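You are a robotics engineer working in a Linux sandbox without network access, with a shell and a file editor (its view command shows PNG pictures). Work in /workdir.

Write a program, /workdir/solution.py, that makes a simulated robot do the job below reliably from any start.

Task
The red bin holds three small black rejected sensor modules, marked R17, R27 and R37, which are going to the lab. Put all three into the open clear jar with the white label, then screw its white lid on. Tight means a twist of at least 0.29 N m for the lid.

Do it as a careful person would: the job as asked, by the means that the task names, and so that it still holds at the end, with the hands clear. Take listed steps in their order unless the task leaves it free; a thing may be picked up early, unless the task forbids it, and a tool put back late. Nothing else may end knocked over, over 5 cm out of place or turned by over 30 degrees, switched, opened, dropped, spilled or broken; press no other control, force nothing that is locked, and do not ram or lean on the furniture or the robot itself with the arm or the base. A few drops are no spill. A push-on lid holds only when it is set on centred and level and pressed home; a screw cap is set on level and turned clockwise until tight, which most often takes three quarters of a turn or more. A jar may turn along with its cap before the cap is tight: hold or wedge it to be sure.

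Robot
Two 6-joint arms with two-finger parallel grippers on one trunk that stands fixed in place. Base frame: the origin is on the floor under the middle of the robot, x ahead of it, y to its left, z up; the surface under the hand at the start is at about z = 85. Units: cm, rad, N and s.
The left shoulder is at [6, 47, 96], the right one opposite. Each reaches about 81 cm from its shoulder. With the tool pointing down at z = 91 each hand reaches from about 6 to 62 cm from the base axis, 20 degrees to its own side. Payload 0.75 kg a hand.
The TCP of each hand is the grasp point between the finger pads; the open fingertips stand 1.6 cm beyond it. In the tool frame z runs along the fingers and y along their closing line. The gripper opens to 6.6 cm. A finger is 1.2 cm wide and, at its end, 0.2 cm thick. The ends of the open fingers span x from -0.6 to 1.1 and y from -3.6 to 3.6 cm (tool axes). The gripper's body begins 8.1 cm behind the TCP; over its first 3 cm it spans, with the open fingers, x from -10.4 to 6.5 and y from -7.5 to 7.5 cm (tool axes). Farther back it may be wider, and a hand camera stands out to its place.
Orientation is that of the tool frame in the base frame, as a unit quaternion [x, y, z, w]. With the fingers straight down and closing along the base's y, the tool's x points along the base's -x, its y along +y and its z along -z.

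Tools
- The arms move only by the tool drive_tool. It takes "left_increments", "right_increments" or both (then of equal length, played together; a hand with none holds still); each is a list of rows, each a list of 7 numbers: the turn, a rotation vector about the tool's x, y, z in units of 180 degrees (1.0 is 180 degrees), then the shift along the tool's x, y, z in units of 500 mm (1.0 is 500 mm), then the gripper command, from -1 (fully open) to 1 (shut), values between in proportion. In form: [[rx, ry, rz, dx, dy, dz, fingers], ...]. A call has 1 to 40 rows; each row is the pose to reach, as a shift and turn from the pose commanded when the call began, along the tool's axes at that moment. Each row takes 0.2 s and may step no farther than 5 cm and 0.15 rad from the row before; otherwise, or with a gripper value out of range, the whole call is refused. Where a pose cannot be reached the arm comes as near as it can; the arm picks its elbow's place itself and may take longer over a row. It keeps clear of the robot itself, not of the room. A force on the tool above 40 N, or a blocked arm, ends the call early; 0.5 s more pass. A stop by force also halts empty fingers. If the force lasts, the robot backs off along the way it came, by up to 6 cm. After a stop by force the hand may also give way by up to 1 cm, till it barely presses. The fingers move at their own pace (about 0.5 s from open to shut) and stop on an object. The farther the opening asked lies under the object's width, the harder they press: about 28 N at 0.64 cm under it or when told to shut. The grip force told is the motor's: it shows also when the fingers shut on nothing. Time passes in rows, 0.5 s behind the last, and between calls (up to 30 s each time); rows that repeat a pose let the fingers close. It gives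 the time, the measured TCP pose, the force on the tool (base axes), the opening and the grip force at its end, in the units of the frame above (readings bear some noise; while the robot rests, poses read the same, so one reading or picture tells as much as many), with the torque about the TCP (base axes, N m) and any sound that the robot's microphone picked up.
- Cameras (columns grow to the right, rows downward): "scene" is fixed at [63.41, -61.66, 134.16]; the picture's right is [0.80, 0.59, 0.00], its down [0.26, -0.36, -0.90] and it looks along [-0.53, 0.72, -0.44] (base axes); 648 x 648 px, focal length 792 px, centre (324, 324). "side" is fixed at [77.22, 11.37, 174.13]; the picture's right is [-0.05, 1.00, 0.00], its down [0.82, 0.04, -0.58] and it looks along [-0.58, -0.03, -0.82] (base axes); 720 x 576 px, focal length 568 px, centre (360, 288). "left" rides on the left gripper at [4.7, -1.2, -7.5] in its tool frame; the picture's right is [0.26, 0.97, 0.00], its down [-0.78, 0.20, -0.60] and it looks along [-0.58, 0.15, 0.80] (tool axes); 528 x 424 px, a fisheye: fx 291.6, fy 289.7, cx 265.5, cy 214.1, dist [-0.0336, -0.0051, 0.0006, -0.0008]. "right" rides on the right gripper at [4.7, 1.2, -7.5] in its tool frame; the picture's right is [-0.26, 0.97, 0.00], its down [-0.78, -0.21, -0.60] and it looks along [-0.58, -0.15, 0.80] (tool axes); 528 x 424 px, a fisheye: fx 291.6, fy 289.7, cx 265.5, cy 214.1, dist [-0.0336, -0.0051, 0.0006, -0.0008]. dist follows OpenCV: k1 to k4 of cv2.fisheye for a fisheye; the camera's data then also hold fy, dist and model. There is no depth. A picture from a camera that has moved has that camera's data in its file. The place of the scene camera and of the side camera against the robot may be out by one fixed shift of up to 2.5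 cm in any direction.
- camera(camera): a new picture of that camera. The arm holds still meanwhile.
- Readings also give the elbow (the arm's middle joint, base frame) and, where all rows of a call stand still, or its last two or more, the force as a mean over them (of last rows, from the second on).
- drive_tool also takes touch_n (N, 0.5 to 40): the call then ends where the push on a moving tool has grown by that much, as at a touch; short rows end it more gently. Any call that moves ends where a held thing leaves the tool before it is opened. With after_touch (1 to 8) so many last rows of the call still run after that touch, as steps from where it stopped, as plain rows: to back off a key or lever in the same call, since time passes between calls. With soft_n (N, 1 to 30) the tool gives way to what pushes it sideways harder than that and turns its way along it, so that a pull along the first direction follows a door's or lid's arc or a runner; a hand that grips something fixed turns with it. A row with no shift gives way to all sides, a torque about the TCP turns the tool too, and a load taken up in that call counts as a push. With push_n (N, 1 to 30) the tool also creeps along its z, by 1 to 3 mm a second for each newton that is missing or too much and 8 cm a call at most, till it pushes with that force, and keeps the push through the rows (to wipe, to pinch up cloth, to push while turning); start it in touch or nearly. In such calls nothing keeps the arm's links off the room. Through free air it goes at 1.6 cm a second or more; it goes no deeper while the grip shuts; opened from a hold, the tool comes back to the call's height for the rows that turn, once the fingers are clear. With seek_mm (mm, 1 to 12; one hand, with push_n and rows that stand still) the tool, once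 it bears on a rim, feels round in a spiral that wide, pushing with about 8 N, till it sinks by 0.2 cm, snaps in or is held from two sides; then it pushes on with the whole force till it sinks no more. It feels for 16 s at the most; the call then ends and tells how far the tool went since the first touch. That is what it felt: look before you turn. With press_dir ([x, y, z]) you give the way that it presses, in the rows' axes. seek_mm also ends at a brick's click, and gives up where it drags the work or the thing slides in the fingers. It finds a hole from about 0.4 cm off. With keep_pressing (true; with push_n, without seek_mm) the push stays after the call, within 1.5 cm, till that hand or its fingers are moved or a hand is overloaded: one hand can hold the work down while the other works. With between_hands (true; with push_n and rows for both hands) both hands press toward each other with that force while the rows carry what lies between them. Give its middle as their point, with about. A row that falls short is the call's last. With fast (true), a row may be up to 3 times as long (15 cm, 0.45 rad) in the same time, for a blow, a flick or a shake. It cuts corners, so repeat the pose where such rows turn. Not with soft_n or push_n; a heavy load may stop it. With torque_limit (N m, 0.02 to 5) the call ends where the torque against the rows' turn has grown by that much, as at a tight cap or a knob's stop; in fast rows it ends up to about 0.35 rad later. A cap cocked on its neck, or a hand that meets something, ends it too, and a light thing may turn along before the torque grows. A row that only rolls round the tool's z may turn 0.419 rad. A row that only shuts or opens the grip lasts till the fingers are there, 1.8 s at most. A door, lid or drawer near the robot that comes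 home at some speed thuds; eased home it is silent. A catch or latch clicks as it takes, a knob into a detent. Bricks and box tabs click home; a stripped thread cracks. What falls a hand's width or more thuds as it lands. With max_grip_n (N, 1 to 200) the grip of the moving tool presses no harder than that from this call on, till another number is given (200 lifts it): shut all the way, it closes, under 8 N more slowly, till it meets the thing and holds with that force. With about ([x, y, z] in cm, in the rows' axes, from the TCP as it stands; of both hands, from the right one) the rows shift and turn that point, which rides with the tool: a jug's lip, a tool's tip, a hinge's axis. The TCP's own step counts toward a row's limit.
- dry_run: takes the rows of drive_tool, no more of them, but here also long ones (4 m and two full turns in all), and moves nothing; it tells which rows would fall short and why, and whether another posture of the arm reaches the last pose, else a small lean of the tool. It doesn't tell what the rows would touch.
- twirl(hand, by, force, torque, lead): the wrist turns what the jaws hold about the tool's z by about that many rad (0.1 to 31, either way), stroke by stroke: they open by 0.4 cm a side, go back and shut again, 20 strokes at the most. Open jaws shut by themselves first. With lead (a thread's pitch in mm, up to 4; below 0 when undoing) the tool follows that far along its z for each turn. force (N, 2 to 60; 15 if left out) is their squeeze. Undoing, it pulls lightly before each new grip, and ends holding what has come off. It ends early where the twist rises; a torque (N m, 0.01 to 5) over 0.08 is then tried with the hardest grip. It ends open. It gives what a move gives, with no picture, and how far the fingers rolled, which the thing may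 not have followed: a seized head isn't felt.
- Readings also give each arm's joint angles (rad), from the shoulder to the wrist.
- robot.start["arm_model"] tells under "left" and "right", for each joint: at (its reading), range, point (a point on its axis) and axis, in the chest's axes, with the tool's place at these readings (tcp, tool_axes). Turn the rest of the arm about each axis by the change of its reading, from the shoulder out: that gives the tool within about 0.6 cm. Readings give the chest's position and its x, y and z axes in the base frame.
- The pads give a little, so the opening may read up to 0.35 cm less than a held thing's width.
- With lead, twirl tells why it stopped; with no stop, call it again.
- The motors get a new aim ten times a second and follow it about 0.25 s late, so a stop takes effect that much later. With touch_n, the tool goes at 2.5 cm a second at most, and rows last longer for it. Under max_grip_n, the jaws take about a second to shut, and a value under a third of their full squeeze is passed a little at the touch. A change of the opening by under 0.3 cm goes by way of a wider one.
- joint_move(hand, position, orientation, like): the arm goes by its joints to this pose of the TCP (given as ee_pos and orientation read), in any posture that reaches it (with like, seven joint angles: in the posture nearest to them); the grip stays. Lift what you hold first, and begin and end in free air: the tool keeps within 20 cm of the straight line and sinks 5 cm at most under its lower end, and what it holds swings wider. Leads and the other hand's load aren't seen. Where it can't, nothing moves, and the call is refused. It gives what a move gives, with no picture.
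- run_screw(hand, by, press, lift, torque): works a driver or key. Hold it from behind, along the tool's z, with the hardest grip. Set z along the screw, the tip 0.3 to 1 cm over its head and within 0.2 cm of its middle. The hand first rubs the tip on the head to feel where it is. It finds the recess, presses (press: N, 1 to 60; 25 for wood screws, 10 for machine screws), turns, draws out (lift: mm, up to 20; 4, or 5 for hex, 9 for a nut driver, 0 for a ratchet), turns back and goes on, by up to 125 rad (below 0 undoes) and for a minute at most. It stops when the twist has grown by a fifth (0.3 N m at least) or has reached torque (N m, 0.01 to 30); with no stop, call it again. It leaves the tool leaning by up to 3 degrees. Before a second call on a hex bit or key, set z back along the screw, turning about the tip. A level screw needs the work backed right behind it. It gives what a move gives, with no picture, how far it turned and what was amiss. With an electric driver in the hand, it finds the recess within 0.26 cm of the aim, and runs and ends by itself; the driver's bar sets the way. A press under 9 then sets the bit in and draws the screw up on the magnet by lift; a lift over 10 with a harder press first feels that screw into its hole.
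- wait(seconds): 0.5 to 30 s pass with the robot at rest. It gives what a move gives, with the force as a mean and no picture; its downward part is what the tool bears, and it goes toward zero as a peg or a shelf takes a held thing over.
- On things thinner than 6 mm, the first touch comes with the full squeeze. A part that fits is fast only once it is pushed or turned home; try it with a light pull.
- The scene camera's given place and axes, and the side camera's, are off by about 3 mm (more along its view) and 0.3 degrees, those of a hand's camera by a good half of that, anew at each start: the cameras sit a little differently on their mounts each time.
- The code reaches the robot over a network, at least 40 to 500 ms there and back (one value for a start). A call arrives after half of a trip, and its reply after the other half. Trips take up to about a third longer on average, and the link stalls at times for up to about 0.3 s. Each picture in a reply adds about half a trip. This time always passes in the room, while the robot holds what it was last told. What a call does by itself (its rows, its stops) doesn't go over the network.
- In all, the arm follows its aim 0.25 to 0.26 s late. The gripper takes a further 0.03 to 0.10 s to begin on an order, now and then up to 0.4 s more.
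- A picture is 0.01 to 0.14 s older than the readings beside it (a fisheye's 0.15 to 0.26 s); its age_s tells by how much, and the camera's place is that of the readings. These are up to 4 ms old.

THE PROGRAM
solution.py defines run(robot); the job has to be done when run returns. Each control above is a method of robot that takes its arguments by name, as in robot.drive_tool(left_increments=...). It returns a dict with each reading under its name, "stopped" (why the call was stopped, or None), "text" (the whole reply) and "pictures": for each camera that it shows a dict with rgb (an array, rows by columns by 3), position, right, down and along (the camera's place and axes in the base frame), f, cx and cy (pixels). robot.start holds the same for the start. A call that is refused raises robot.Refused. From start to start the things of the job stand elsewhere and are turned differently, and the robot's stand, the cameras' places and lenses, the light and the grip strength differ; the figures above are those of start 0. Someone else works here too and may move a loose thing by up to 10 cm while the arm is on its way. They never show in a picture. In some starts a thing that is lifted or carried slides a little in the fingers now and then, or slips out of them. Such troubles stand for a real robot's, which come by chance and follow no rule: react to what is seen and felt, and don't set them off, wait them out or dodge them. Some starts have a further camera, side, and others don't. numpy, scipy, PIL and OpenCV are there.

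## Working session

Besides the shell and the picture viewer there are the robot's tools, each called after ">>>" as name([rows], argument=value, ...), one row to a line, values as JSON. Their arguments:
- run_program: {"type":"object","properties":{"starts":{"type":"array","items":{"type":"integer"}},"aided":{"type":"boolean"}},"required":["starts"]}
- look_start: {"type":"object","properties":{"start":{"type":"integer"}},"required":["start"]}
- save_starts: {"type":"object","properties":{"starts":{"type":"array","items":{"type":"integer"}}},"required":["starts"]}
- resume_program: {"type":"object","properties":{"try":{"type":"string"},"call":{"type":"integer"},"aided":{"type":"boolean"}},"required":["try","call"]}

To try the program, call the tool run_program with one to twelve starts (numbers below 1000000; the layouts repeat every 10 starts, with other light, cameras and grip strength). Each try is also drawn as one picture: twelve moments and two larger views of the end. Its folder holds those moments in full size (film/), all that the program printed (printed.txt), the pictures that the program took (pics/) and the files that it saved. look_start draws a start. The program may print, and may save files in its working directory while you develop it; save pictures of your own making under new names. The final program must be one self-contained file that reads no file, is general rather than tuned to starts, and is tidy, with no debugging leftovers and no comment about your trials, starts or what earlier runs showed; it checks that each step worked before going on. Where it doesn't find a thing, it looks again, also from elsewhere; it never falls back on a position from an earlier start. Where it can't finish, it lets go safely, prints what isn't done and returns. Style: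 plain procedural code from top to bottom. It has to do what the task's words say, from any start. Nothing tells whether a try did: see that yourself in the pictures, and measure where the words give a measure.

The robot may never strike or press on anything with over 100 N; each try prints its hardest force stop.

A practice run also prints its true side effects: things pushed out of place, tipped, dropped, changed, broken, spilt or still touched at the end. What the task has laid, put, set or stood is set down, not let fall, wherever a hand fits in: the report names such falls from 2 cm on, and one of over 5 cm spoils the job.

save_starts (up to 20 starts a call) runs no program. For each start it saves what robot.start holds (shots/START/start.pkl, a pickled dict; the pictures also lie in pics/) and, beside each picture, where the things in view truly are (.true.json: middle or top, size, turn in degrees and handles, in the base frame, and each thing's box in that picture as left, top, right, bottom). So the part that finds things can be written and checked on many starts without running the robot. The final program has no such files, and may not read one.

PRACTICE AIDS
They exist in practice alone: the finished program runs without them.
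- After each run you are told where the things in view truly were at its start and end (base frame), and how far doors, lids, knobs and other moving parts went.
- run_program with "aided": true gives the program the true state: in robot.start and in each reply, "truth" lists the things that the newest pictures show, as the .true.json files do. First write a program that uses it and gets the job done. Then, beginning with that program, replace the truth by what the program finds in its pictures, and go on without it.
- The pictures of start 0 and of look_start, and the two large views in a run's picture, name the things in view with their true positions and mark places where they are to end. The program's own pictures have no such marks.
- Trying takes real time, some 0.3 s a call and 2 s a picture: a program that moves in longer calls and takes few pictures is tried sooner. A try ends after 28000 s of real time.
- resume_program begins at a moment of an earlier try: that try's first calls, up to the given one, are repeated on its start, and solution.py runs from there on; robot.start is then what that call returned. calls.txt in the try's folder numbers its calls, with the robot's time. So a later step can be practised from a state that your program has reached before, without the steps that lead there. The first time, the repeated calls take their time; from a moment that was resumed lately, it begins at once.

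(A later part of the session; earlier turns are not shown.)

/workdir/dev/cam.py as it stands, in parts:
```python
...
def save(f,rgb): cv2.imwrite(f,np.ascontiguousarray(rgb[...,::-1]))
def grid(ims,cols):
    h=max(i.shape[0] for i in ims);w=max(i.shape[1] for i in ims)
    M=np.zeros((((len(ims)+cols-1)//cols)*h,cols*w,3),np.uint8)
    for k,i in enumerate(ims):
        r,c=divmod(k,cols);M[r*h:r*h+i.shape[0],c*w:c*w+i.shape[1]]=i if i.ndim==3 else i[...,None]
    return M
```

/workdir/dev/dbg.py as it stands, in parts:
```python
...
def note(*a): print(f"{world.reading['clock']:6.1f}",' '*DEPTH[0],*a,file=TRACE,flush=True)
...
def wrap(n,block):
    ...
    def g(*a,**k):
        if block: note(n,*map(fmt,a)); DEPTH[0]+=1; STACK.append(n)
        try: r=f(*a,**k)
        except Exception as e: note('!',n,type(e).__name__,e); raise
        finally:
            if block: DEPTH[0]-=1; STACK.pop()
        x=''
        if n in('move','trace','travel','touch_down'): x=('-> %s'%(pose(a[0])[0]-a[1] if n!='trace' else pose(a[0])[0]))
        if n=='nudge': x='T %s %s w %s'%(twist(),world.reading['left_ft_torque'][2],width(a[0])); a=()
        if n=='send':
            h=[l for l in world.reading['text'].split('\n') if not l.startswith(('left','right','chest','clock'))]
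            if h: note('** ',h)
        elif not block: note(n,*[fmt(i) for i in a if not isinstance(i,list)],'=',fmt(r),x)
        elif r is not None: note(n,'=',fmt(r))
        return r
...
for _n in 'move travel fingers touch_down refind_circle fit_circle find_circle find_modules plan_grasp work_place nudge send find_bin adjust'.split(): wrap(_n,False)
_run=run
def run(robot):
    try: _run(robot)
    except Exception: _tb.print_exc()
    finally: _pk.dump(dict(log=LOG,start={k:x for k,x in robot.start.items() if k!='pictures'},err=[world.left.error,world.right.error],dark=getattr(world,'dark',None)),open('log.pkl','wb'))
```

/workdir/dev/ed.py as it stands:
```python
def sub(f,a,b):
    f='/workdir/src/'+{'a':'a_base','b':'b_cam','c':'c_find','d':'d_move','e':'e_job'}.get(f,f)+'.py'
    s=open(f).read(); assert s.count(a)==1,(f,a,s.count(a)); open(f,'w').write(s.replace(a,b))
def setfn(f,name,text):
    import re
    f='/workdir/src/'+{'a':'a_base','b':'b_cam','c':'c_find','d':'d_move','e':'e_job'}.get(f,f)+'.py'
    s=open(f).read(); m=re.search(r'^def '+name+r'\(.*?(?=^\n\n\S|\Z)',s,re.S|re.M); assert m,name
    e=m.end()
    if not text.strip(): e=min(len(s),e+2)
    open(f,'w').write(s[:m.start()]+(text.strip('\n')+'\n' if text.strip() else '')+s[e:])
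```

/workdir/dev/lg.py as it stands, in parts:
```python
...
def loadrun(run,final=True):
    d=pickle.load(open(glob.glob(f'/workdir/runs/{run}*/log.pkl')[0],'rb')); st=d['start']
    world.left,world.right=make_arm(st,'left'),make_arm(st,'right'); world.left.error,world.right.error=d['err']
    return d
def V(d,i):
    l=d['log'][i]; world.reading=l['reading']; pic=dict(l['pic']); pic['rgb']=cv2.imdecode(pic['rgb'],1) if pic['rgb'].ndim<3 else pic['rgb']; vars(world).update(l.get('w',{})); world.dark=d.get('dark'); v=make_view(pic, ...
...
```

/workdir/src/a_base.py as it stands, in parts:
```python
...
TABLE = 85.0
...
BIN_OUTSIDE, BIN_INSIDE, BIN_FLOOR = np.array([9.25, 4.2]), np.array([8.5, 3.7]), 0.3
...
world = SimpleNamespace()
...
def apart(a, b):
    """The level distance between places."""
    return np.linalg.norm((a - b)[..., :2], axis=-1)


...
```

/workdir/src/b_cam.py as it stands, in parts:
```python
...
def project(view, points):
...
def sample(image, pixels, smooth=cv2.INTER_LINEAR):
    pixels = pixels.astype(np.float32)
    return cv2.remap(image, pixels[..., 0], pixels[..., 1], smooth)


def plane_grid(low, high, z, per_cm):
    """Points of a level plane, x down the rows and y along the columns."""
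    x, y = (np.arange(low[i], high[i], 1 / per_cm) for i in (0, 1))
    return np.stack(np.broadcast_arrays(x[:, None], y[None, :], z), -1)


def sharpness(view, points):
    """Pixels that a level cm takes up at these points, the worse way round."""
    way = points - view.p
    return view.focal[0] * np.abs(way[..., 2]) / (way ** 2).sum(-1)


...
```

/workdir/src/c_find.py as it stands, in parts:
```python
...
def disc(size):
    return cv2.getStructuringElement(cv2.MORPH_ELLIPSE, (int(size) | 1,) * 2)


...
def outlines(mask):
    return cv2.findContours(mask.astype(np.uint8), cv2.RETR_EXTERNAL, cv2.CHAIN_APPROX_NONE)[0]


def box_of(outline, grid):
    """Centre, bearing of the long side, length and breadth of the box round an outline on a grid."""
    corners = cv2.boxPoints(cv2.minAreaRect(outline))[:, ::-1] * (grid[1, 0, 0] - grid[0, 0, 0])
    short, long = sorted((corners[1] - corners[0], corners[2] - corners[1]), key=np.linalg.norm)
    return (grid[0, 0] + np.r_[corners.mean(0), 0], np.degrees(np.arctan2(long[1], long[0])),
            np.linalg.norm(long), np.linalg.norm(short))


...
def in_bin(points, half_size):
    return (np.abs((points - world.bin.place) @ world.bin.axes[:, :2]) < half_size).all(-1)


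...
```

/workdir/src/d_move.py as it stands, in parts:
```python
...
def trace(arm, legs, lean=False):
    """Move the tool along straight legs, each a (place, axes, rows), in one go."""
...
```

```bash
cd /workdir/dev && python - <<'E'
s=open('dbg.py').read()
s=s.replace("        if block: note(n,*map(fmt,a));","        if block and DEPTH[0]<=1: checkpoint(n)\n        if block: note(n,*map(fmt,a));")
s=s.replace("_run=run\ndef run(robot):\n","""CK=[]; LAST={}
def checkpoint(n): CK.append((world.reading['clock'],n,_pk.dumps({k:x for k,x in vars(world).items() if k not in('robot','reading')})))
class Spy:
    def __init__(s,r): s.r=r
    def __getattr__(s,n): return getattr(s.r,n)
    def camera(s,**k):
        r=s.r.camera(**k); T=r.get('truth') or []
        if isinstance(T,dict): T=T.get('things',T)
        for t in T:
            nm={'nozzle tip jar':'jar','lid':'lid','rejected sensor module':'mod','red reject bin':'bin'}.get(t['name'])
            if not nm: continue
            c=np.array(t['centre']+[t['yaw']/40,t['tilt']/15]); old=LAST.setdefault(nm,[])
            if not any(np.abs(c-o).max()<.25 for o in (old if nm=='mod' else old[-1:])): old.append(c); note('TRUTH',nm,t['centre'],t['yaw'],t['tilt'])
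        return r
_run=run
def run(robot):
    robot=Spy(robot)
""").replace("dark=getattr(world,'dark',None))","dark=getattr(world,'dark',None),ck=CK)")
open('dbg.py','w').write(s)
E
./mk
```

```text
(no output)
```

>>> run_program(starts=[0,1,2,3,4,5,7,8,9], aided=true)

```text
start 0: the program ran to its end; ended at 425 s after 172 calls; force stops 0; side effects: none; picture: runs/021_start0/film.png
truly, at the start (base frame, cm): rejected sensor module middle [41.1, 7.6, 85.7], turned -90.0 degrees; nozzle tip jar middle [43.5, -12.0, 89.4], turned -2.0 degrees; rejected sensor module middle [41.2, 3.6, 85.7], turned -90.0 degrees; rejected sensor module middle [41.3, -0.4, 85.7], turned -90.0 degrees; lid middle [35.0, -29.0, 85.7], turned -90.0 degrees; hex key middle [53.2, -21.0, 85.2], turned -70.0 degrees; red reject bin middle [41.2, 3.0, 87.5], turned -90.0 degrees; foam swab middle [59.5, -17.3, 85.4], turned -75.0 degrees; black shim plate middle [62.9, 27.2, 85.1], turned -90.0 degrees; green module tray middle [56.0, -36.0, 85.4], turned -90.0 degrees; sensor module middle [60.0, -30.6, 85.7], turned -90.0 degrees; sensor module middle [60.0, -34.2, 85.7], turned -90.0 degrees; sensor module middle [60.0, -37.8, 85.7], turned -90.0 degrees
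truly, at the end (base frame, cm): rejected sensor module middle [41.1, 7.6, 85.7], turned -90.0 degrees; nozzle tip jar middle [32.5, -16.0, 89.4], turned -2.0 degrees; rejected sensor module middle [32.4, -15.2, 85.8], turned -152.0 degrees; rejected sensor module middle [41.3, -0.4, 85.7], turned -90.0 degrees; lid middle [35.0, -29.0, 85.7], turned -90.0 degrees; hex key middle [53.2, -21.0, 85.2], turned -70.0 degrees; green module tray middle [56.0, -36.0, 85.4], turned -90.0 degrees; red reject bin middle [41.2, 3.0, 87.5], turned -90.0 degrees; sensor module middle [56.0, -48.1, 85.7], turned -90.0 degrees
truly, parts that move: red main switch turns from 0 (shut) to 90 (open) degrees: 90 at the start, 90 to 90 on the way, 90 at the end
Not done: only 1 of the 3 modules could be put into the jar.

start 1: the program ran to its end; ended at 464 s after 205 calls; force stops 0; side effects: none; picture: runs/021_start1/film.png
truly, at the start (base frame, cm): rejected sensor module middle [50.5, 7.6, 85.7], turned -90.0 degrees; nozzle tip jar middle [43.8, -17.2, 89.4], turned -114.0 degrees; rejected sensor module middle [50.6, 3.6, 85.7], turned -90.0 degrees; rejected sensor module middle [50.7, -0.4, 85.7], turned -90.0 degrees; lid middle [45.0, -29.0, 85.7], turned -90.0 degrees; red reject bin middle [50.6, 3.0, 87.5], turned -90.0 degrees; hex key middle [62.6, -21.0, 85.2], turned -70.0 degrees; green module tray middle [65.4, -36.0, 85.4], turned -90.0 degrees; sensor module middle [61.4, -48.1, 85.7], turned -90.0 degrees
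truly, at the end (base frame, cm): rejected sensor module middle [42.1, -12.4, 86.7], turned -156.0 degrees; nozzle tip jar middle [41.9, -11.3, 89.4], turned -114.0 degrees; rejected sensor module middle [42.3, -10.9, 85.8], turned -70.0 degrees; rejected sensor module middle [50.8, -4.2, 85.7], turned -95.0 degrees; lid middle [45.0, -29.0, 85.7], turned -90.0 degrees
truly, parts that move: top drawer slides from 0 (shut) to 380 (open) mm: 0 at the start, 0 to 0 on the way, 0 at the end
Not done: only 2 of the 3 modules could be put into the jar.

start 2: the program ran to its end; ended at 645 s after 293 calls; force stops 0; side effects: none; picture: runs/021_start2/film.png
truly, at the start (base frame, cm): rejected sensor module middle [42.9, 13.9, 85.7], turned -90.0 degrees; nozzle tip jar middle [36.8, -18.1, 89.4], turned 32.0 degrees; rejected sensor module middle [43.0, 9.9, 85.7], turned -90.0 degrees; rejected sensor module middle [43.1, 5.9, 85.7], turned -90.0 degrees; red reject bin middle [43.0, 9.3, 87.5], turned -90.0 degrees; lid middle [40.0, -29.0, 85.7], turned -90.0 degrees; hex key middle [55.0, -14.7, 85.2], turned -70.0 degrees; green module tray middle [57.8, -29.7, 85.4], turned -90.0 degrees; sensor module middle [61.8, -24.3, 85.7], turned -90.0 degrees; foam swab middle [61.3, -11.0, 85.4], turned -75.0 degrees; sensor module middle [61.8, -27.9, 85.7], turned -90.0 degrees; sensor module middle [53.8, -41.8, 85.7], turned -90.0 degrees; sensor module middle [61.8, -31.5, 85.7], turned -90.0 degrees; sensor module middle [61.8, -35.1, 85.7], turned -90.0 degrees
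truly, at the end (base frame, cm): rejected sensor module middle [35.5, -16.0, 86.1], turned -164.0 degrees; nozzle tip jar middle [36.4, -17.1, 89.4], turned 27.0 degrees; rejected sensor module middle [35.9, -17.4, 86.1], turned 16.0 degrees; rejected sensor module middle [37.8, -17.6, 86.1], turned -164.0 degrees; lid middle [36.4, -17.1, 93.4], turned 2.0 degrees; red reject bin middle [43.0, 9.3, 87.5], turned -90.0 degrees; sensor module middle [53.8, -41.8, 85.7], turned -90.0 degrees; green module tray middle [57.8, -29.7, 85.4], turned -90.0 degrees
truly, parts that move: top drawer slides from 0 (shut) to 380 (open) mm: 0 at the start, 0 to 0 on the way, 0 at the end
Done: 3 modules are in the jar and its lid is on at 0.47 N m.

start 3: the program ran to its end; ended at 629 s after 282 calls; force stops 0; side effects: none; picture: runs/021_start3/film.png
truly, at the start (base frame, cm): rejected sensor module middle [47.9, 15.3, 85.7], turned -90.0 degrees; nozzle tip jar middle [40.2, -7.2, 89.4], turned 39.0 degrees; rejected sensor module middle [48.0, 11.3, 85.7], turned -90.0 degrees; rejected sensor module middle [48.1, 7.3, 85.7], turned -90.0 degrees; red reject bin middle [48.0, 10.7, 87.5], turned -90.0 degrees; lid middle [45.0, -24.0, 85.7], turned -90.0 degrees; hex key middle [60.0, -13.3, 85.2], turned -70.0 degrees
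truly, at the end (base frame, cm): rejected sensor module middle [37.6, -7.4, 87.6], turned -37.0 degrees; nozzle tip jar middle [38.5, -8.3, 89.4], turned 39.0 degrees; rejected sensor module middle [37.7, -8.3, 86.1], turned -25.0 degrees; rejected sensor module middle [39.5, -9.6, 86.7], turned -128.0 degrees; lid middle [38.5, -8.3, 93.4], turned 8.0 degrees; red reject bin middle [48.2, 10.6, 87.5], turned -90.0 degrees; sensor module middle [58.8, -40.4, 85.7], turned -90.0 degrees; sensor module middle [58.8, -44.0, 85.7], turned -90.0 degrees
truly, parts that move: top drawer slides from 0 (shut) to 380 (open) mm: 0 at the start, 0 to 0 on the way, 0 at the end
Done: 3 modules are in the jar and its lid is on at 0.54 N m.

start 4: the program ran to its end; ended at 702 s after 310 calls; force stops 0; side effects: none; picture: runs/021_start4/film.png
truly, at the start (base frame, cm): rejected sensor module middle [47.9, 16.5, 85.7], turned -90.0 degrees; nozzle tip jar middle [47.5, -14.4, 89.4], turned 76.0 degrees; rejected sensor module middle [48.0, 12.5, 85.7], turned -90.0 degrees; rejected sensor module middle [48.1, 8.5, 85.7], turned -90.0 degrees; red reject bin middle [48.0, 11.9, 87.5], turned -90.0 degrees; lid middle [45.0, -24.0, 85.7], turned -90.0 degrees; hex key middle [60.0, -12.1, 85.2], turned -70.0 degrees
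truly, at the end (base frame, cm): rejected sensor module middle [45.9, -13.8, 86.5], turned -95.0 degrees; nozzle tip jar middle [46.9, -13.8, 89.4], turned 76.0 degrees; rejected sensor module middle [47.3, -13.0, 85.8], turned 173.0 degrees; rejected sensor module middle [48.0, -14.9, 86.1], turned -90.0 degrees; lid middle [46.9, -13.8, 93.4], turned 9.0 degrees; red reject bin middle [48.1, 11.9, 87.5], turned -90.0 degrees; sensor module middle [58.8, -39.2, 85.7], turned -90.0 degrees; sensor module middle [58.8, -42.8, 85.7], turned -90.0 degrees; sensor module middle [58.8, -46.4, 85.7], turned -90.0 degrees
truly, parts that move: top drawer slides from 0 (shut) to 380 (open) mm: 0 at the start, 0 to 0 on the way, 0 at the end; middle drawer slides from 0 (shut) to 380 (open) mm: 0 at the start, 0 to 0 on the way, 0 at the end
Done: 3 modules are in the jar and its lid is on at 0.47 N m.

start 5: the program ran to its end; ended at 788 s after 312 calls; force stops 0; side effects: none; picture: runs/021_start5/film.png
truly, at the start (base frame, cm): rejected sensor module middle [42.9, 10.9, 85.7], turned -90.0 degrees; nozzle tip jar middle [45.7, -14.4, 89.4], turned 28.0 degrees; rejected sensor module middle [43.0, 6.9, 85.7], turned -90.0 degrees; rejected sensor module middle [43.1, 2.9, 85.7], turned -90.0 degrees; lid middle [40.0, -24.0, 85.7], turned -90.0 degrees; red reject bin middle [43.0, 6.3, 87.5], turned -90.0 degrees; hex key middle [55.0, -17.7, 85.2], turned -70.0 degrees; foam swab middle [61.3, -14.0, 85.4], turned -75.0 degrees; green module tray middle [57.8, -32.7, 85.4], turned -90.0 degrees; sensor module middle [61.8, -27.3, 85.7], turned -90.0 degrees; sensor module middle [61.8, -30.9, 85.7], turned -90.0 degrees; sensor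 module middle [61.8, -34.5, 85.7], turned -90.0 degrees; sensor module middle [53.8, -44.8, 85.7], turned -90.0 degrees
truly, at the end (base frame, cm): rejected sensor module middle [38.6, -15.8, 86.7], turned -123.0 degrees; nozzle tip jar middle [39.0, -15.3, 89.4], turned 25.0 degrees; rejected sensor module middle [38.2, -13.8, 86.7], turned -157.0 degrees; rejected sensor module middle [38.3, -16.0, 85.8], turned 35.0 degrees; lid middle [39.0, -15.3, 93.4], turned 3.0 degrees; sensor module middle [53.8, -44.8, 85.7], turned -90.0 degrees; red reject bin middle [43.2, 6.2, 87.5], turned -90.0 degrees; sensor module middle [53.8, -48.4, 85.7], turned -90.0 degrees; sensor module middle [53.8, -52.0, 85.7], turned -90.0 degrees; green module tray middle [57.8, -32.7, 85.4], turned -90.0 degrees; hex key middle [55.0, -17.7, 85.2], turned -70.0 degrees; sensor module middle [57.8, -44.8, 85.7], turned -90.0 degrees
truly, parts that move: top drawer slides from 0 (shut) to 380 (open) mm: 0 at the start, 0 to 0 on the way, 0 at the end
Done: 3 modules are in the jar and its lid is on at 0.47 N m.

start 7: the program ran to its end; ended at 648 s after 257 calls; force stops 0; side effects: none; picture: runs/021_start7/film.png
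truly, at the start (base frame, cm): rejected sensor module middle [42.9, 21.4, 85.7], turned -90.0 degrees; nozzle tip jar middle [32.9, -9.1, 89.4], turned 0.0 degrees; rejected sensor module middle [43.0, 17.4, 85.7], turned -90.0 degrees; rejected sensor module middle [43.1, 13.4, 85.7], turned -90.0 degrees; lid middle [40.0, -19.0, 85.7], turned -90.0 degrees; red reject bin middle [43.0, 16.8, 87.5], turned -90.0 degrees; hex key middle [55.0, -7.2, 85.2], turned -70.0 degrees; green module tray middle [57.8, -22.2, 85.4], turned -90.0 degrees; sensor module middle [53.8, -34.3, 85.7], turned -90.0 degrees; sensor module middle [61.8, -16.8, 85.7], turned -90.0 degrees; sensor module middle [61.8, -20.4, 85.7], turned -90.0 degrees; foam swab middle [61.3, -3.5, 85.4], turned -75.0 degrees
truly, at the end (base frame, cm): rejected sensor module middle [33.2, -10.2, 87.1], turned -158.0 degrees; nozzle tip jar middle [33.1, -9.2, 89.4], turned -2.0 degrees; rejected sensor module middle [32.7, -8.0, 85.8], turned -75.0 degrees; rejected sensor module middle [33.1, -9.8, 86.3], turned -164.0 degrees; lid middle [33.1, -9.2, 93.4], turned -9.0 degrees; red reject bin middle [43.1, 16.7, 87.5], turned -90.0 degrees; sensor module middle [53.8, -34.3, 85.7], turned -90.0 degrees; sensor module middle [53.8, -37.9, 85.7], turned -90.0 degrees; sensor module middle [57.8, -34.3, 85.7], turned -90.0 degrees; sensor module middle [57.8, -37.9, 85.7], turned -90.0 degrees; black module tray middle [57.8, -39.7, 85.4], turned -90.0 degrees; green module tray middle [57.8, -22.2, 85.4], turned -90.0 degrees
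truly, parts that move: red main switch turns from 0 (shut) to 90 (open) degrees: 90 at the start, 90 to 90 on the way, 90 at the end; top drawer slides from 0 (shut) to 380 (open) mm: 0 at the start, 0 to 0 on the way, 0 at the end
Done: 3 modules are in the jar and its lid is on at 0.49 N m.

start 8: the program ran to its end; ended at 573 s after 269 calls; force stops 0; side effects: none; picture: runs/021_start8/film.png
truly, at the start (base frame, cm): rejected sensor module middle [47.9, 18.2, 85.7], turned -90.0 degrees; nozzle tip jar middle [37.7, -12.8, 89.4], turned 136.0 degrees; rejected sensor module middle [48.0, 14.2, 85.7], turned -90.0 degrees; rejected sensor module middle [48.1, 10.2, 85.7], turned -90.0 degrees; red reject bin middle [48.0, 13.6, 87.5], turned -90.0 degrees; lid middle [45.0, -24.0, 85.7], turned -90.0 degrees; hex key middle [60.0, -10.4, 85.2], turned -70.0 degrees
truly, at the end (base frame, cm): rejected sensor module middle [38.5, -13.6, 86.4], turned -130.0 degrees; nozzle tip jar middle [38.0, -12.9, 89.4], turned 136.0 degrees; rejected sensor module middle [36.8, -12.8, 85.8], turned 175.0 degrees; rejected sensor module middle [38.9, -11.9, 86.3], turned -131.0 degrees; lid middle [38.0, -12.9, 93.4], turned 9.0 degrees; red reject bin middle [48.0, 13.4, 87.5], turned -90.0 degrees; sensor module middle [58.8, -37.5, 85.7], turned -90.0 degrees
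truly, parts that move: top drawer slides from 0 (shut) to 380 (open) mm: 0 at the start, 0 to 0 on the way, 0 at the end; middle drawer slides from 0 (shut) to 380 (open) mm: 0 at the start, 0 to 0 on the way, 0 at the end
Done: 3 modules are in the jar and its lid is on at 0.50 N m.

start 9: the program ran to its end; ended at 641 s after 289 calls; force stops 0; side effects: none; picture: runs/021_start9/film.png
truly, at the start (base frame, cm): rejected sensor module middle [45.5, 17.6, 85.7], turned -90.0 degrees; nozzle tip jar middle [34.4, -3.6, 89.4], turned -60.0 degrees; rejected sensor module middle [45.6, 13.6, 85.7], turned -90.0 degrees; rejected sensor module middle [45.7, 9.6, 85.7], turned -90.0 degrees; lid middle [40.0, -19.0, 85.7], turned -90.0 degrees; red reject bin middle [45.6, 13.0, 87.5], turned -90.0 degrees; hex key middle [57.6, -11.0, 85.2], turned -70.0 degrees
truly, at the end (base frame, cm): rejected sensor module middle [34.0, -5.2, 86.7], turned -160.0 degrees; nozzle tip jar middle [33.6, -4.5, 89.4], turned -61.0 degrees; rejected sensor module middle [32.2, -4.7, 86.1], turned -12.0 degrees; rejected sensor module middle [34.0, -5.2, 85.8], turned -154.0 degrees; lid middle [33.6, -4.5, 93.4], turned -1.0 degrees; red reject bin middle [45.7, 12.7, 87.5], turned -90.0 degrees; sensor module middle [56.4, -38.1, 85.7], turned -90.0 degrees
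truly, parts that move: top drawer slides from 0 (shut) to 380 (open) mm: 0 at the start, 0 to 0 on the way, 0 at the end; red main switch turns from 0 (shut) to 90 (open) degrees: 90 at the start, 90 to 90 on the way, 90 at the end; middle drawer slides from 0 (shut) to 380 (open) mm: 0 at the start, 0 to 0 on the way, 0 at the end
Done: 3 modules are in the jar and its lid is on at 0.56 N m.
```

```bash
cd /workdir; cat > dev/tr <<'E'
#!/bin/bash
# tr RUN [from-pattern] : brief trace
f=$(ls -d /workdir/runs/$1*)/trace.txt
sed -n "/${2:-fill_jar}/,/${3:-ZZZ}/p" $f | grep -v -E "${SKIP:- (move|travel|view|fit_circle|nudge|look_down|fingers left 6|fingers right 6)}" | sed 's/  */ /g; s/ 85\. *\]/]/g' | cut -c1-${W:-150}
E
chmod +x dev/tr; dev/tr 021_start0 | head -70; echo; dev/tr 021_start1 | grep -v refind | head -90
```

```text
 105.8 fill_jar
 105.8 bring_jar_near
 105.8 work_place = [ 32.6 -16.02] 
 105.8 carry_jar [ 32.6 -16.02]
 134.4 plan_grasp right [ 43.6 -12.02 93.15] 6.60 0 = R(43,0,0) 
 151.6 refind_circle <> <7.25> [ 43.6 -12.02] = [ 43.57 -11.98] 
 154.9 refind_circle <> <7.25> [ 43.57 -11.98] = [ 43.68 -11.9] 
 161.4 fingers right 0 15 = 4.44 
 170.9 touch_down right [ 32.82 -15.81 94.5 ] R(43,0,0) = 94.13 -> [ 0.06 -0. -0.37]
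 178.2 TRUTH jar [32.5, -16.1, 89.4] -2.0 0
 178.2 refind_circle <> <7.25> [ 32.62 -16.1] = [ 32.55 -15.98] 
 178.2 carry_jar = True
 178.2 modules_in_bin
 200.2 find_modules <> [41.44 2.77] 12 = [<[41.44 3.48 85.3 ] 0.00> <[41.37 -0.48 85.3 ] 0.00> <[41.23 7.77 85.3 ] 0.00>] 
 200.2 modules_in_bin = [<[41.44 3.48 85.3 ] 0.00> <[41.37 -0.48 85.3 ] 0.00> <[41.23 7.77 85.3 ] 0.00>]
 200.2 pick_module left <[41.44 3.48 85.3 ] 0.00>
 200.2 plan_grasp left [41.44 3.48 85.75] 2.60 0.20 = R(-0,9,0) 
 209.1 find_modules <> [41.44 3.48 85.3 ] 6 = [<[41.37 3.55 85.3 ] 0.00> <[41.48 -0.59 85.3 ] 0.00> <[41.23 7.55 85.3 ] 0.00>] 
 210.7 fingers left 2.60 = 2.61 
 217.9 find_modules <> [41.37 3.55 85.3 ] 6 = [<[41.33 3.55 85.3 ] 0.00>] 
 224.4 touch_down left [41.45 3.55 87.01] R(-0,9,0) = 87.06 -> [-0.04 -0.11 0.06]
 227.4 fingers left 0 14 = 1.43 
 230.3 pick_module = True
 230.3 put_in_jar left
 240.2 TRUTH mod [32.4, -16.3, 97.6] -157.0 36
 240.2 refind_circle <> <7.25> [ 32.55 -15.98] = [ 32.73 -16.05] 
 247.2 TRUTH mod [32.7, -16.3, 96.0] -157.0 41
 247.2 refind_circle <> <7.25> [ 32.73 -16.05] = [ 32.68 -16.03] 
 251.3 fingers left 2.13 = 2.10 
 255.1 put_in_jar = True
 255.1 bring_jar_near
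 255.1 modules_in_bin
 263.0 TRUTH mod [32.4, -15.2, 85.8] -152.0 0
 263.0 find_modules <> [41.44 2.77] 12 = [<[40.7 3.75 85.3 ] 153.43> <[41.37 -0.48 85.3 ] 0.00> <[41.29 7.69 85.3 ] 177.71>] 
 263.0 modules_in_bin = [<[40.7 3.75 85.3 ] 153.43> <[41.37 -0.48 85.3 ] 0.00> <[41.29 7.69 85.3 ] 177.71>]
 263.0 pick_module left <[40.7 3.75 85.3 ] 153.43>
 263.0 plan_grasp left [40.7 3.75 85.75] 2.60 0.20 = R(-15,3,-3) 
 271.3 find_modules <> [40.7 3.75 85.3 ] 6 = [<[41.23 7.64 85.3 ] 0.00> <[41.41 -0.47 85.3 ] 0.00>] 
 271.3 pick_module = False
 271.3 bring_jar_near
 271.3 modules_in_bin
 279.4 find_modules <> [41.44 2.77] 12 = [<[40.81 3.93 85.3 ] 26.57> <[41.41 -0.45 85.3 ] 0.00> <[41.22 7.8 85.3 ] 1.91>] 
 279.4 modules_in_bin = [<[40.81 3.93 85.3 ] 26.57> <[41.41 -0.45 85.3 ] 0.00> <[41.22 7.8 85.3 ] 1.91>]
 279.4 pick_module left <[40.81 3.93 85.3 ] 26.57>
 279.4 plan_grasp left [40.81 3.93 85.75] 2.60 0.20 = R(27,6,0) 
 289.4 find_modules <> [40.81 3.93 85.3 ] 6 = [<[41.31 7.54 85.3 ] 0.00>] 
 289.4 pick_module = False
 289.4 bring_jar_near
 289.4 modules_in_bin
 298.8 find_modules <> [41.44 2.77] 12 = [<[40.9 3.93 85.3 ] 33.69> <[41.37 -0.41 85.3 ] 0.00> <[41.25 7.64 85.3 ] 169.38>] 
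 298.8 modules_in_bin = [<[40.9 3.93 85.3 ] 33.69> <[41.37 -0.41 85.3 ] 0.00> <[41.25 7.64 85.3 ] 169.38>]
 298.8 pick_module left <[40.9 3.93 85.3 ] 33.69>
 298.8 plan_grasp left [40.9 3.93 85.75] 2.60 0.20 = R(22,6,0) 
 309.0 find_modules <> [40.9 3.93 85.3 ] 6 = [<[41.3 7.58 85.3 ] 0.00>] 
 309.0 pick_module = False
 309.0 bring_jar_near
 309.0 modules_in_bin
 318.5 find_modules <> [41.44 2.77] 12 = [<[40.96 4. 85.3 ] 30.47> <[41.37 -0.41 85.3 ] 0.00> <[41.23 7.77 85.3 ] 180.00>] 
 318.5 modules_in_bin = [<[40.96 4. 85.3 ] 30.47> <[41.37 -0.41 85.3 ] 0.00> <[41.23 7.77 85.3 ] 180.00>]
 318.5 pick_module left <[40.96 4. 85.3 ] 30.47>
 318.5 plan_grasp left [40.96 4. 85.75] 2.60 0.20 = R(18,3,0) 
 328.3 find_modules <> [40.96 4. 85.3 ] 6 = [<[41.32 7.57 85.3 ] 0.00>] 
 328.3 pick_module = False
 328.3 bring_jar_near
 328.3 modules_in_bin
 337.5 find_modules <> [41.44 2.77] 12 = [<[40.8 3.97 85.3 ] 126.87> <[41.41 -0.41 85.3 ] 0.00> <[41.12 7.77 85.3 ] 0.00>] 
 337.5 modules_in_bin = [<[40.8 3.97 85.3 ] 126.87> <[41.41 -0.41 85.3 ] 0.00> <[41.12 7.77 85.3 ] 0.00>]
 337.5 pick_module left <[40.8 3.97 85.3 ] 126.87>
 337.5 plan_grasp left [40.8 3.97 85.75] 2.60 0.20 = None 
 337.5 pick_module = False

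 114.6 fill_jar
 114.6 bring_jar_near
 114.6 work_place = [ 41.82 -11.53] 
 114.6 carry_jar [ 41.82 -11.53]
 144.8 plan_grasp right [ 41.82 -11.53 93.15] 6.60 0 = R(45,0,0) 
 167.9 fingers right 0 15 = 4.53 
 176.7 touch_down right [ 42.03 -11.32 94.5 ] R(45,0,0) = 94.10 -> [ 0.15 -0.01 -0.4 ]
 183.2 TRUTH jar [41.9, -11.3, 89.4] -114.0 0
 183.2 carry_jar = True
 183.2 modules_in_bin
 208.4 find_modules <> [50.66 2.5] 12 = [<[50.8 3.18 85.3 ] 0.00> <[50.8 -0.86 85.3 ] 180.00> <[50.69 7.18 85.3 ] 180.00>] 
 208.4 modules_in_bin = [<[50.8 3.18 85.3 ] 0.00> <[50.8 -0.86 85.3 ] 180.00> <[50.69 7.18 85.3 ] 180.00>]
 208.4 pick_module left <[50.8 3.18 85.3 ] 0.00>
 208.4 plan_grasp left [50.8 3.18 85.75] 2.60 0.20 = R(-1,15,-9) 
 217.3 find_modules <> [50.8 3.18 85.3 ] 6 = [<[50.76 3.21 85.3 ] 0.00> <[50.83 -0.82 85.3 ] 0.00> <[50.73 7.25 85.3 ] 0.00>] 
 218.8 fingers left 2.60 = 2.63 
 224.5 find_modules <> [50.76 3.21 85.3 ] 6 = [<[50.91 3.25 85.3 ] 0.00>] 
 232.5 touch_down left [50.96 3.43 87.24] R(-1,15,-9) = 87.40 -> [0.06 0.09 0.15]
 235.8 fingers left 0 14 = 1.43 
 238.7 pick_module = True
 238.7 put_in_jar left
 248.9 TRUTH mod [41.9, -11.7, 97.1] -144.0 39
 257.5 TRUTH mod [42.0, -11.4, 95.6] -144.0 38
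 261.4 fingers left 2.13 = 2.17 
 265.2 put_in_jar = True
 265.2 bring_jar_near
 265.2 modules_in_bin
 272.9 TRUTH mod [42.3, -10.9, 85.8] -70.0 0
 272.9 find_modules <> [50.66 2.5] 12 = [<[50.76 -0.82 85.3 ] 0.00> <[50.58 7.21 85.3 ] 180.00>] 
 272.9 modules_in_bin = [<[50.76 -0.82 85.3 ] 0.00> <[50.58 7.21 85.3 ] 180.00>]
 272.9 pick_module left <[50.76 -0.82 85.3 ] 0.00>
 272.9 plan_grasp left [50.76 -0.82 85.75] 2.60 0.20 = R(-2,22,-18) 
 281.9 find_modules <> [50.76 -0.82 85.3 ] 6 = [<[50.76 -0.86 85.3 ] 0.00>] 
 283.5 fingers left 2.60 = 2.55 
 289.3 find_modules <> [50.76 -0.86 85.3 ] 6 = [<[50.91 -0.75 85.3 ] 0.00>] 
 299.3 touch_down left [50.96 -0.39 87.41] R(-2,22,-18) = 87.62 -> [ 0.33 -0.18 0.21]
 302.9 fingers left 0 14 = 0.00 
 304.0 fingers left 2.60 = 2.62 
 306.8 pick_module = False
 306.8 bring_jar_near
 306.8 modules_in_bin
 317.3 TRUTH mod [50.7, -1.8, 85.7] -91.0 0
 317.3 find_modules <> [50.66 2.5] 12 = [<[50.62 7.18 85.3 ] 0.00> <[50.83 -2.29 85.3 ] 0.00>] 
 317.3 modules_in_bin = [<[50.62 7.18 85.3 ] 0.00> <[50.83 -2.29 85.3 ] 0.00>]
 317.3 pick_module left <[50.62 7.18 85.3 ] 0.00>
 317.3 plan_grasp left [50.62 7.18 85.75] 2.60 0.20 = R(0,12,3) 
 327.2 find_modules <> [50.62 7.18 85.3 ] 6 = [<[50.76 7.21 85.3 ] 0.00>] 
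 328.8 fingers left 2.60 = 2.60 
 334.4 find_modules <> [50.76 7.21 85.3 ] 6 = [<[50.83 7.32 85.3 ] 0.00>] 
 340.8 touch_down left [50.89 7.26 87.11] R(0,12,3) = 87.17 -> [ 0.26 -0.09 0.06]
 344.0 fingers left 0 14 = 1.44 
 347.0 pick_module = True
 347.0 put_in_jar left
 357.8 TRUTH mod [42.2, -11.5, 97.1] -149.0 41
 365.6 fingers left 2.13 = 2.15 
 369.6 put_in_jar = True
 369.6 bring_jar_near
 369.6 modules_in_bin
 377.6 TRUTH mod [42.1, -12.4, 86.7] -156.0 90
 377.6 find_modules <> [50.66 2.5] 12 = [<[50.86 -2.31 85.3 ] 178.09>] 
 377.6 modules_in_bin = [<[50.86 -2.31 85.3 ] 178.09>]
 377.6 pick_module left <[50.86 -2.31 85.3 ] 178.09>
 377.6 plan_grasp left [50.86 -2.31 85.75] 2.60 0.20 = R(-5,26,-21) 
 385.7 find_modules <> [50.86 -2.31 85.3 ] 6 = [<[50.89 -2.28 85.3 ] 178.15>] 
 387.2 fingers left 2.60 = 2.58 
 391.3 find_modules <> [50.89 -2.28 85.3 ] 6 = [<[51.1 -2.21 85.3 ] 0.00>] 
 401.2 touch_down left [51.12 -1.78 87.47] R(-5,26,-21) = 87.56 -> [0.08 0.02 0.09]
 404.8 fingers left 0 14 = 0.00 
 405.9 fingers left 2.60 = 2.60 
 408.9 pick_module = False
 408.9 bring_jar_near
 408.9 modules_in_bin
 419.0 TRUTH mod [50.8, -4.2, 85.7] -95.0 0
 419.0 find_modules <> [50.66 2.5] 12 = [<[50.96 -4.69 85.3 ] 174.09>] 
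 419.0 modules_in_bin = [<[50.96 -4.69 85.3 ] 174.09>]
 419.0 pick_module left <[50.96 -4.69 85.3 ] 174.09>
 419.0 plan_grasp left [50.96 -4.69 85.75] 2.60 0.20 = None 
 419.0 pick_module = False
 419.0 bring_jar_near
 419.0 modules_in_bin
 423.8 find_modules <> [50.66 2.5] 12 = [<[50.98 -4.7 85.3 ] 174.29>] 
 423.8 modules_in_bin = [<[50.98 -4.7 85.3 ] 174.29>]
 423.8 pick_module left <[50.98 -4.7 85.3 ] 174.29>
 423.8 plan_grasp left [50.98 -4.7 85.75] 2.60 0.20 = None 
 423.8 pick_module = False
 423.8 bring_jar_near
 423.8 modules_in_bin
 428.6 find_modules <> [50.66 2.5] 12 = [<[50.95 -4.68 85.3 ] 172.41>] 
 428.6 modules_in_bin = [<[50.95 -4.68 85.3 ] 172.41>]
 428.6 pick_module left <[50.95 -4.68 85.3 ] 172.41>
```

```bash
cd /workdir && grep -n "view" runs/021_start0/trace.txt | sed -n '12,26p' | tr '\n' ';'; echo; for s in 2 3 4 5 7 8 9; do echo "== $s"; grep -E '\*\*|!|TRUTH (jar|bin)|search_|= False|None *$' runs/021_start$s/trace.txt | sed -n '/TRUTH jar/,$p' | sed 's/  */ /g' | cut -c1-120 | awk '$1>100' | tr '\n' ';'; echo; done
cd dev; cat > v.py <<'E'
from lg import *
run=sys.argv[1]; d=loadrun(run); ims=[]
for a in sys.argv[2:]:
    v=V(d,int(a)); im=v.rgb.copy(); cv2.putText(im,a,(5,20),0,.7,(255,255,0),2); ims.append(im)
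save('m1.png',grid(ims,min(3,len(ims))))
E
python v.py 021_start0 14 19 20
```

```text
58: 151.6     view 11 right;62: 154.9     view 12 right;76: 178.2     view 13 right;85: 200.2     view 14 left;93: 209.1    view 15 left;97: 217.9    view 16 left;110: 240.2    view 17 left;115: 247.2    view 18 left;128: 263.0     view 19 left;136: 271.3    view 20 left;144: 279.4     view 21 left;152: 289.4    view 22 left;160: 298.8     view 23 left;168: 309.0    view 24 left;176: 318.5     view 25 left;
== 2
 114.9 search_circle jar <7.25> [11]; 114.9 search_circle = [ 37. -17.81 85. ]; 114.9 search_circle lid <1.50> [11]; 114.9 search_circle = [ 40.15 -28.74 85. ]; 178.4 TRUTH jar [35.7, -15.1, 89.4] 32.0 0; 539.4 TRUTH jar [35.3, -15.4, 89.4] 31.0 1; 636.9 TRUTH jar [36.4, -17.1, 89.4] 27.0 0;
== 3
 116.0 search_circle jar <7.25> [11]; 116.0 search_circle = [40.01 -7.28 85. ]; 116.0 search_circle lid <1.50> [11]; 116.0 search_circle = [ 44.68 -23.98 85. ]; 184.1 TRUTH jar [38.3, -8.3, 89.4] 38.0 0; 521.9 TRUTH jar [38.4, -8.3, 89.7] 39.0 1;
== 4
 119.1 search_circle jar <7.25> [11]; 119.1 search_circle = [ 46.69 -14.48 85. ]; 119.1 search_circle lid <1.50> [11]; 119.1 search_circle = [ 44.17 -23.98 85. ]; 190.9 TRUTH jar [42.4, -11.5, 89.4] 76.0 0; 438.5 TRUTH jar [42.4, -11.8, 89.6] 76.0 0; 689.2 TRUTH jar [46.9, -13.8, 89.4] 76.0 0;
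== 5
 124.4 search_circle jar <7.25> [11]; 124.4 search_circle = [ 45.89 -14.28 85. ]; 124.4 search_circle lid <1.50> [11]; 124.4 search_circle = [ 40.15 -23.82 85. ]; 173.8 TRUTH jar [39.9, -15.9, 89.4] 28.0 0; 173.8 refind_circle <> <7.25> [ 45.89 -14.28 85. ] = None ; 173.8 carry_jar = False; 173.8 search_jar; 173.8 search_circle jar <7.25>; 214.9 search_circle = [ 40.05 -15.73 85. ]; 252.4 TRUTH jar [35.8, -14.7, 89.4] 28.0 0; 518.2 TRUTH jar [36.1, -14.9, 89.4] 28.0 0; 749.4 TRUTH jar [35.8, -15.0, 89.4] 25.0 0; 778.1 TRUTH jar [39.0, -15.3, 89.4] 25.0 0;
== 7
 125.8 search_circle jar <7.25> [11]; 125.8 search_circle = [32.53 -9.44 85. ]; 125.8 search_circle lid <1.50> [11]; 125.8 search_circle = [ 39.56 -19.43 85. ]; 589.9 TRUTH jar [33.1, -9.3, 89.7] -1.0 1;
== 8
 111.6 search_circle jar <7.25> [11]; 111.6 search_circle = [ 37.38 -12.21 85. ]; 111.6 search_circle lid <1.50> [11]; 111.6 search_circle = [ 44.78 -23.19 85. ]; 274.6 TRUTH jar [37.9, -13.1, 89.4] 135.0 0;
== 9
 114.0 search_circle jar <7.25> [11]; 114.0 search_circle = [34.07 -3.44 85. ]; 114.0 search_circle lid <1.50> [11]; 114.0 search_circle = [ 39.67 -18.87 85. ]; 184.9 TRUTH jar [33.5, -4.4, 89.4] -59.0 0; 245.7 TRUTH bin [45.7, 12.7, 87.5] -90.0 0; 446.1 TRUTH jar [33.6, -4.6, 89.7] -60.0 0;
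```

View /workdir/dev/m1.png

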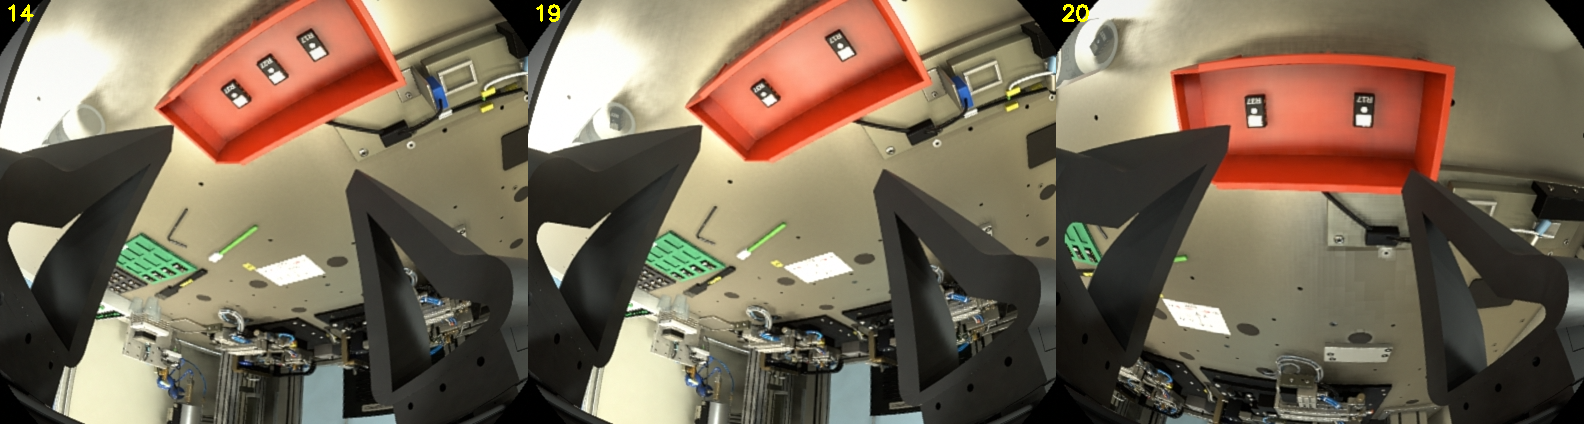

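```bash
cd /workdir/dev && python - <<'E'
from ed import *
setfn('c','flattened','''
def flattened(view, grid):
    """The view laid on a level grid: what is in sight, what is red, and what is darker or paler than round about."""
    pixels, per_cm = project(view, grid), 1 / apart(grid[1, 0], grid[0, 0])
    rgb = sample(view.rgb, pixels)
    visible = (sample(view.clear, pixels, cv2.INTER_NEAREST) > 0) & (sharpness(view, grid) > 3)
    rgb[~visible] = np.median(view.rgb[view.clear > 0], 0)
    both = np.array([rgb, cv2.medianBlur(rgb, int(5 * per_cm) | 1)], float)
    redness = (both[..., 0] - both[..., 1:].max(-1)) / (both[..., 0] + both[..., 1:].max(-1) + 40)
    red = cv2.fillPoly(np.zeros(visible.shape, np.uint8), outlines(visible & (redness[0] > 0.18)), 1)
    return SimpleNamespace(
        visible=visible, red=visible & (red > 0),
        dark=visible & (both[0, ..., 0] < 0.5 * both[1, ..., 0]) & (redness[0] < 0.25),
        pale=visible & (redness[1] > 0.12) & (redness[0] < 0.4 * redness[1]))
''')
setfn('c','find_modules','''
def find_modules(view, around, radius):
    """The rejected modules near a place, nearest first: black blobs on the bin's floor, or new ones on the table."""
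    per_cm = 14
    grid = plane_grid(around[:2] - radius, around[:2] + radius, TABLE + 0.65, per_cm)
    flat = flattened(view, grid)
    foreign = flat.dark | (in_bin(grid, BIN_INSIDE) & flat.pale)
    foreign = cv2.morphologyEx(foreign.astype(np.uint8), cv2.MORPH_CLOSE, disc(0.3 * per_cm))
    whole = cv2.erode(flat.visible.astype(np.uint8), disc(5), borderValue=0)
    found = []
    for outline in outlines(foreign):
        place, bearing, length, breadth = box_of(outline, grid)
        if not (1.3 < length < 4 and 0.8 < breadth < 2.9 and whole[outline[:, 0, 1], outline[:, 0, 0]].all()):
            continue
        blob = cv2.fillPoly(np.zeros_like(foreign), [outline], 1) > 0
        solid = blob.sum() / per_cm ** 2 > max(1.1, 0.45 * length * breadth) and flat.dark[blob].mean() > 0.2
        inside = in_bin(place, BIN_INSIDE)
        if solid and (inside or (apart(world.dark, place).min(initial=9) > 1.2 and apart(world.jar, place) > 3)):
            found.append(SimpleNamespace(place=np.r_[place[:2], TABLE + BIN_FLOOR * inside], bearing=bearing,
                                         length=length, breadth=breadth))
    return sorted(found, key=lambda module: apart(module.place, around))
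''')
E
cat > t6.py <<'E'
# module detector on all logged bin views
from lg import *
import re
for run in sys.argv[1:]:
  for f in sorted(glob.glob(f'/workdir/runs/{run}*/log.pkl')):
    r=f.split('/')[-2]; d=loadrun(r); out=[]
    for i,l in enumerate(d['log']):
        if 'modules_in_bin' in l['tag'] or l['tag'].endswith('pick_module'):
            v=V(d,i); M=find_modules(v,world.bin.place,12)
            fl=flattened(v, world.bin.place + plane_grid(-BIN_INSIDE, BIN_INSIDE, 2.5, 4) @ world.bin.axes.T)
            out.append(f"{i}:"+('r%.2f '%(fl.red.sum()/fl.visible.sum()) if 'in_bin' in l['tag'] else '')+','.join('%.1f/%.1fx%.1f'%(m.place[1]-world.bin.place[1],m.length,m.breadth) for m in M))
    print(r,' '.join(out[:9]))
E
python t6.py 020 021
```

```text
020_start6 11:r1.00 0.4/2.5x1.4,-3.7/2.5x1.5,4.4/2.5x1.4 12:0.4/2.5x1.4,-3.6/2.6x1.4,4.4/2.4x1.4 13:0.4/2.5x1.4 16:r1.00 -3.7/2.5x1.4,4.4/2.5x1.4 17:-3.6/2.5x1.4,4.4/2.4x1.4 18: 19:r1.00 1.1/2.5x1.4,4.4/2.4x1.4 20:1.1/2.5x1.4,4.4/2.4x1.4 21:1.1/2.5x1.4
021_start0 14:r1.00 0.8/2.5x1.5,-3.2/2.4x1.5,4.9/2.6x1.4 15:0.8/2.5x1.4,-3.2/2.5x1.4,4.8/2.5x1.5 16:0.8/2.6x1.4 19:r1.00 -3.2/2.4x1.4,4.9/2.5x1.4 20:-3.2/2.4x1.5,4.8/2.4x1.4 21:r1.00 -3.2/2.5x1.5,4.9/2.6x1.4 22:-3.3/2.4x1.4,4.8/2.4x1.4 23:r1.00 -3.2/2.5x1.5,4.9/2.6x1.4 24:-3.2/2.4x1.5,4.8/2.4x1.4
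021_start1 14:r0.97 0.6/2.4x1.5,-3.4/2.4x1.4,4.7/2.5x1.5 15:0.7/2.5x1.5,-3.4/2.5x1.4,4.7/2.5x1.5 16:0.7/2.5x1.5,-3.4/2.5x1.4 19:r0.98 -3.4/2.5x1.4,4.7/2.5x1.4 20:-3.4/2.5x1.4,4.7/2.5x1.4 21:-3.3/2.5x1.4 22:r0.98 4.7/2.7x1.5,-4.9/2.4x1.5 23:4.7/2.5x1.4,-4.9/2.4x1.4 24:4.8/2.5x1.4,-4.9/2.6x1.4
021_start2 14:r1.00 0.7/2.5x1.4,-3.3/2.5x1.5,4.8/2.6x1.4 15:0.7/2.4x1.4,-3.3/2.5x1.4,4.8/2.4x1.4 16:0.7/2.5x1.4 19:r1.00 -3.3/2.4x1.4,4.8/2.6x1.4 20:-3.3/2.5x1.4,4.8/2.4x1.4 21:-3.3/2.6x1.4,4.9/2.5x1.6 24:r1.00 4.7/2.6x1.4 25:4.7/2.5x1.4 26:4.7/2.4x1.4
021_start3 14:r1.00 0.5/2.5x1.5,-3.5/2.4x1.4,4.6/2.6x1.5 15:0.6/2.5x1.4,-3.5/2.6x1.4,4.6/2.5x1.4 16:0.6/2.6x1.4 19:r1.00 -3.6/2.4x1.4,4.6/2.4x1.4 20:-3.4/2.5x1.4,4.7/2.4x1.4 21:-3.4/2.5x1.4 24:r1.00 4.5/2.5x1.4 25:4.5/2.5x1.4 26:4.5/2.6x1.5
021_start4 14:r1.00 0.5/2.5x1.5,-3.6/2.4x1.5,4.5/2.5x1.4 15:0.5/2.5x1.4,-3.5/2.5x1.5,4.6/2.5x1.4 16:0.6/2.6x1.4 19:r1.00 -3.7/2.5x1.6,4.4/2.5x1.4 20:-3.5/2.5x1.4,4.6/2.4x1.4 21:-3.4/2.6x1.4 24:r1.00 4.5/2.5x1.4 25:4.6/2.5x1.4 26:4.6/2.6x1.4
021_start5 19:r1.00 0.6/2.5x1.4,-3.4/2.4x1.5,4.7/2.6x1.4 20:0.7/2.5x1.4,-3.3/2.5x1.4,4.8/2.5x1.4 21:0.8/2.6x1.4 24:r1.00 -3.5/2.5x1.4,4.6/2.6x1.4 25:-3.3/2.5x1.4,4.8/2.5x1.4 26:-3.3/2.6x1.4,4.9/2.6x1.6 29:r1.00 4.5/2.6x1.4 30:4.6/2.5x1.4 31:4.6/2.5x1.5
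021_start7 11:r1.00 0.5/2.4x1.4,-3.5/2.4x1.4,4.6/2.4x1.4 12:0.5/2.5x1.4,-3.5/2.4x1.4,4.5/2.4x1.4 13: 16:r1.00 -3.5/2.4x1.4,4.6/2.4x1.3 17:-3.5/2.4x1.4,4.6/2.4x1.4 18:-3.5/2.5x1.4 21:r1.00 4.5/2.4x1.4 22:4.5/2.4x1.4 23:4.5/2.4x1.3
021_start8 11:r1.00 0.4/2.5x1.4,-3.6/2.4x1.4,4.5/2.6x1.4 12:0.5/2.4x1.4,-3.6/2.5x1.4,4.5/2.5x1.4 13:0.5/2.5x1.4 16:r1.00 -3.6/2.4x1.4,4.5/2.6x1.4 17:-3.5/2.4x1.4,4.6/2.4x1.4 18:-3.4/2.5x1.4,4.6/2.4x1.6 21:r1.00 4.3/2.6x1.4 22:4.4/2.4x1.4 23:4.4/2.5x1.4
021_start9 14:r1.00 0.5/2.4x1.4,-3.5/2.4x1.4,4.5/2.6x1.4 15:0.5/2.5x1.4,-3.5/2.5x1.4,4.5/2.5x1.5 16:-3.5/2.6x1.4 19:r1.00 0.4/2.5x1.5,4.4/2.6x1.4 20:0.3/2.6x1.4,4.4/2.5x1.4 21:0.3/2.5x1.4 24:r1.00 4.4/2.4x1.4 25:4.3/2.5x1.4 26:4.3/2.5x1.4
```

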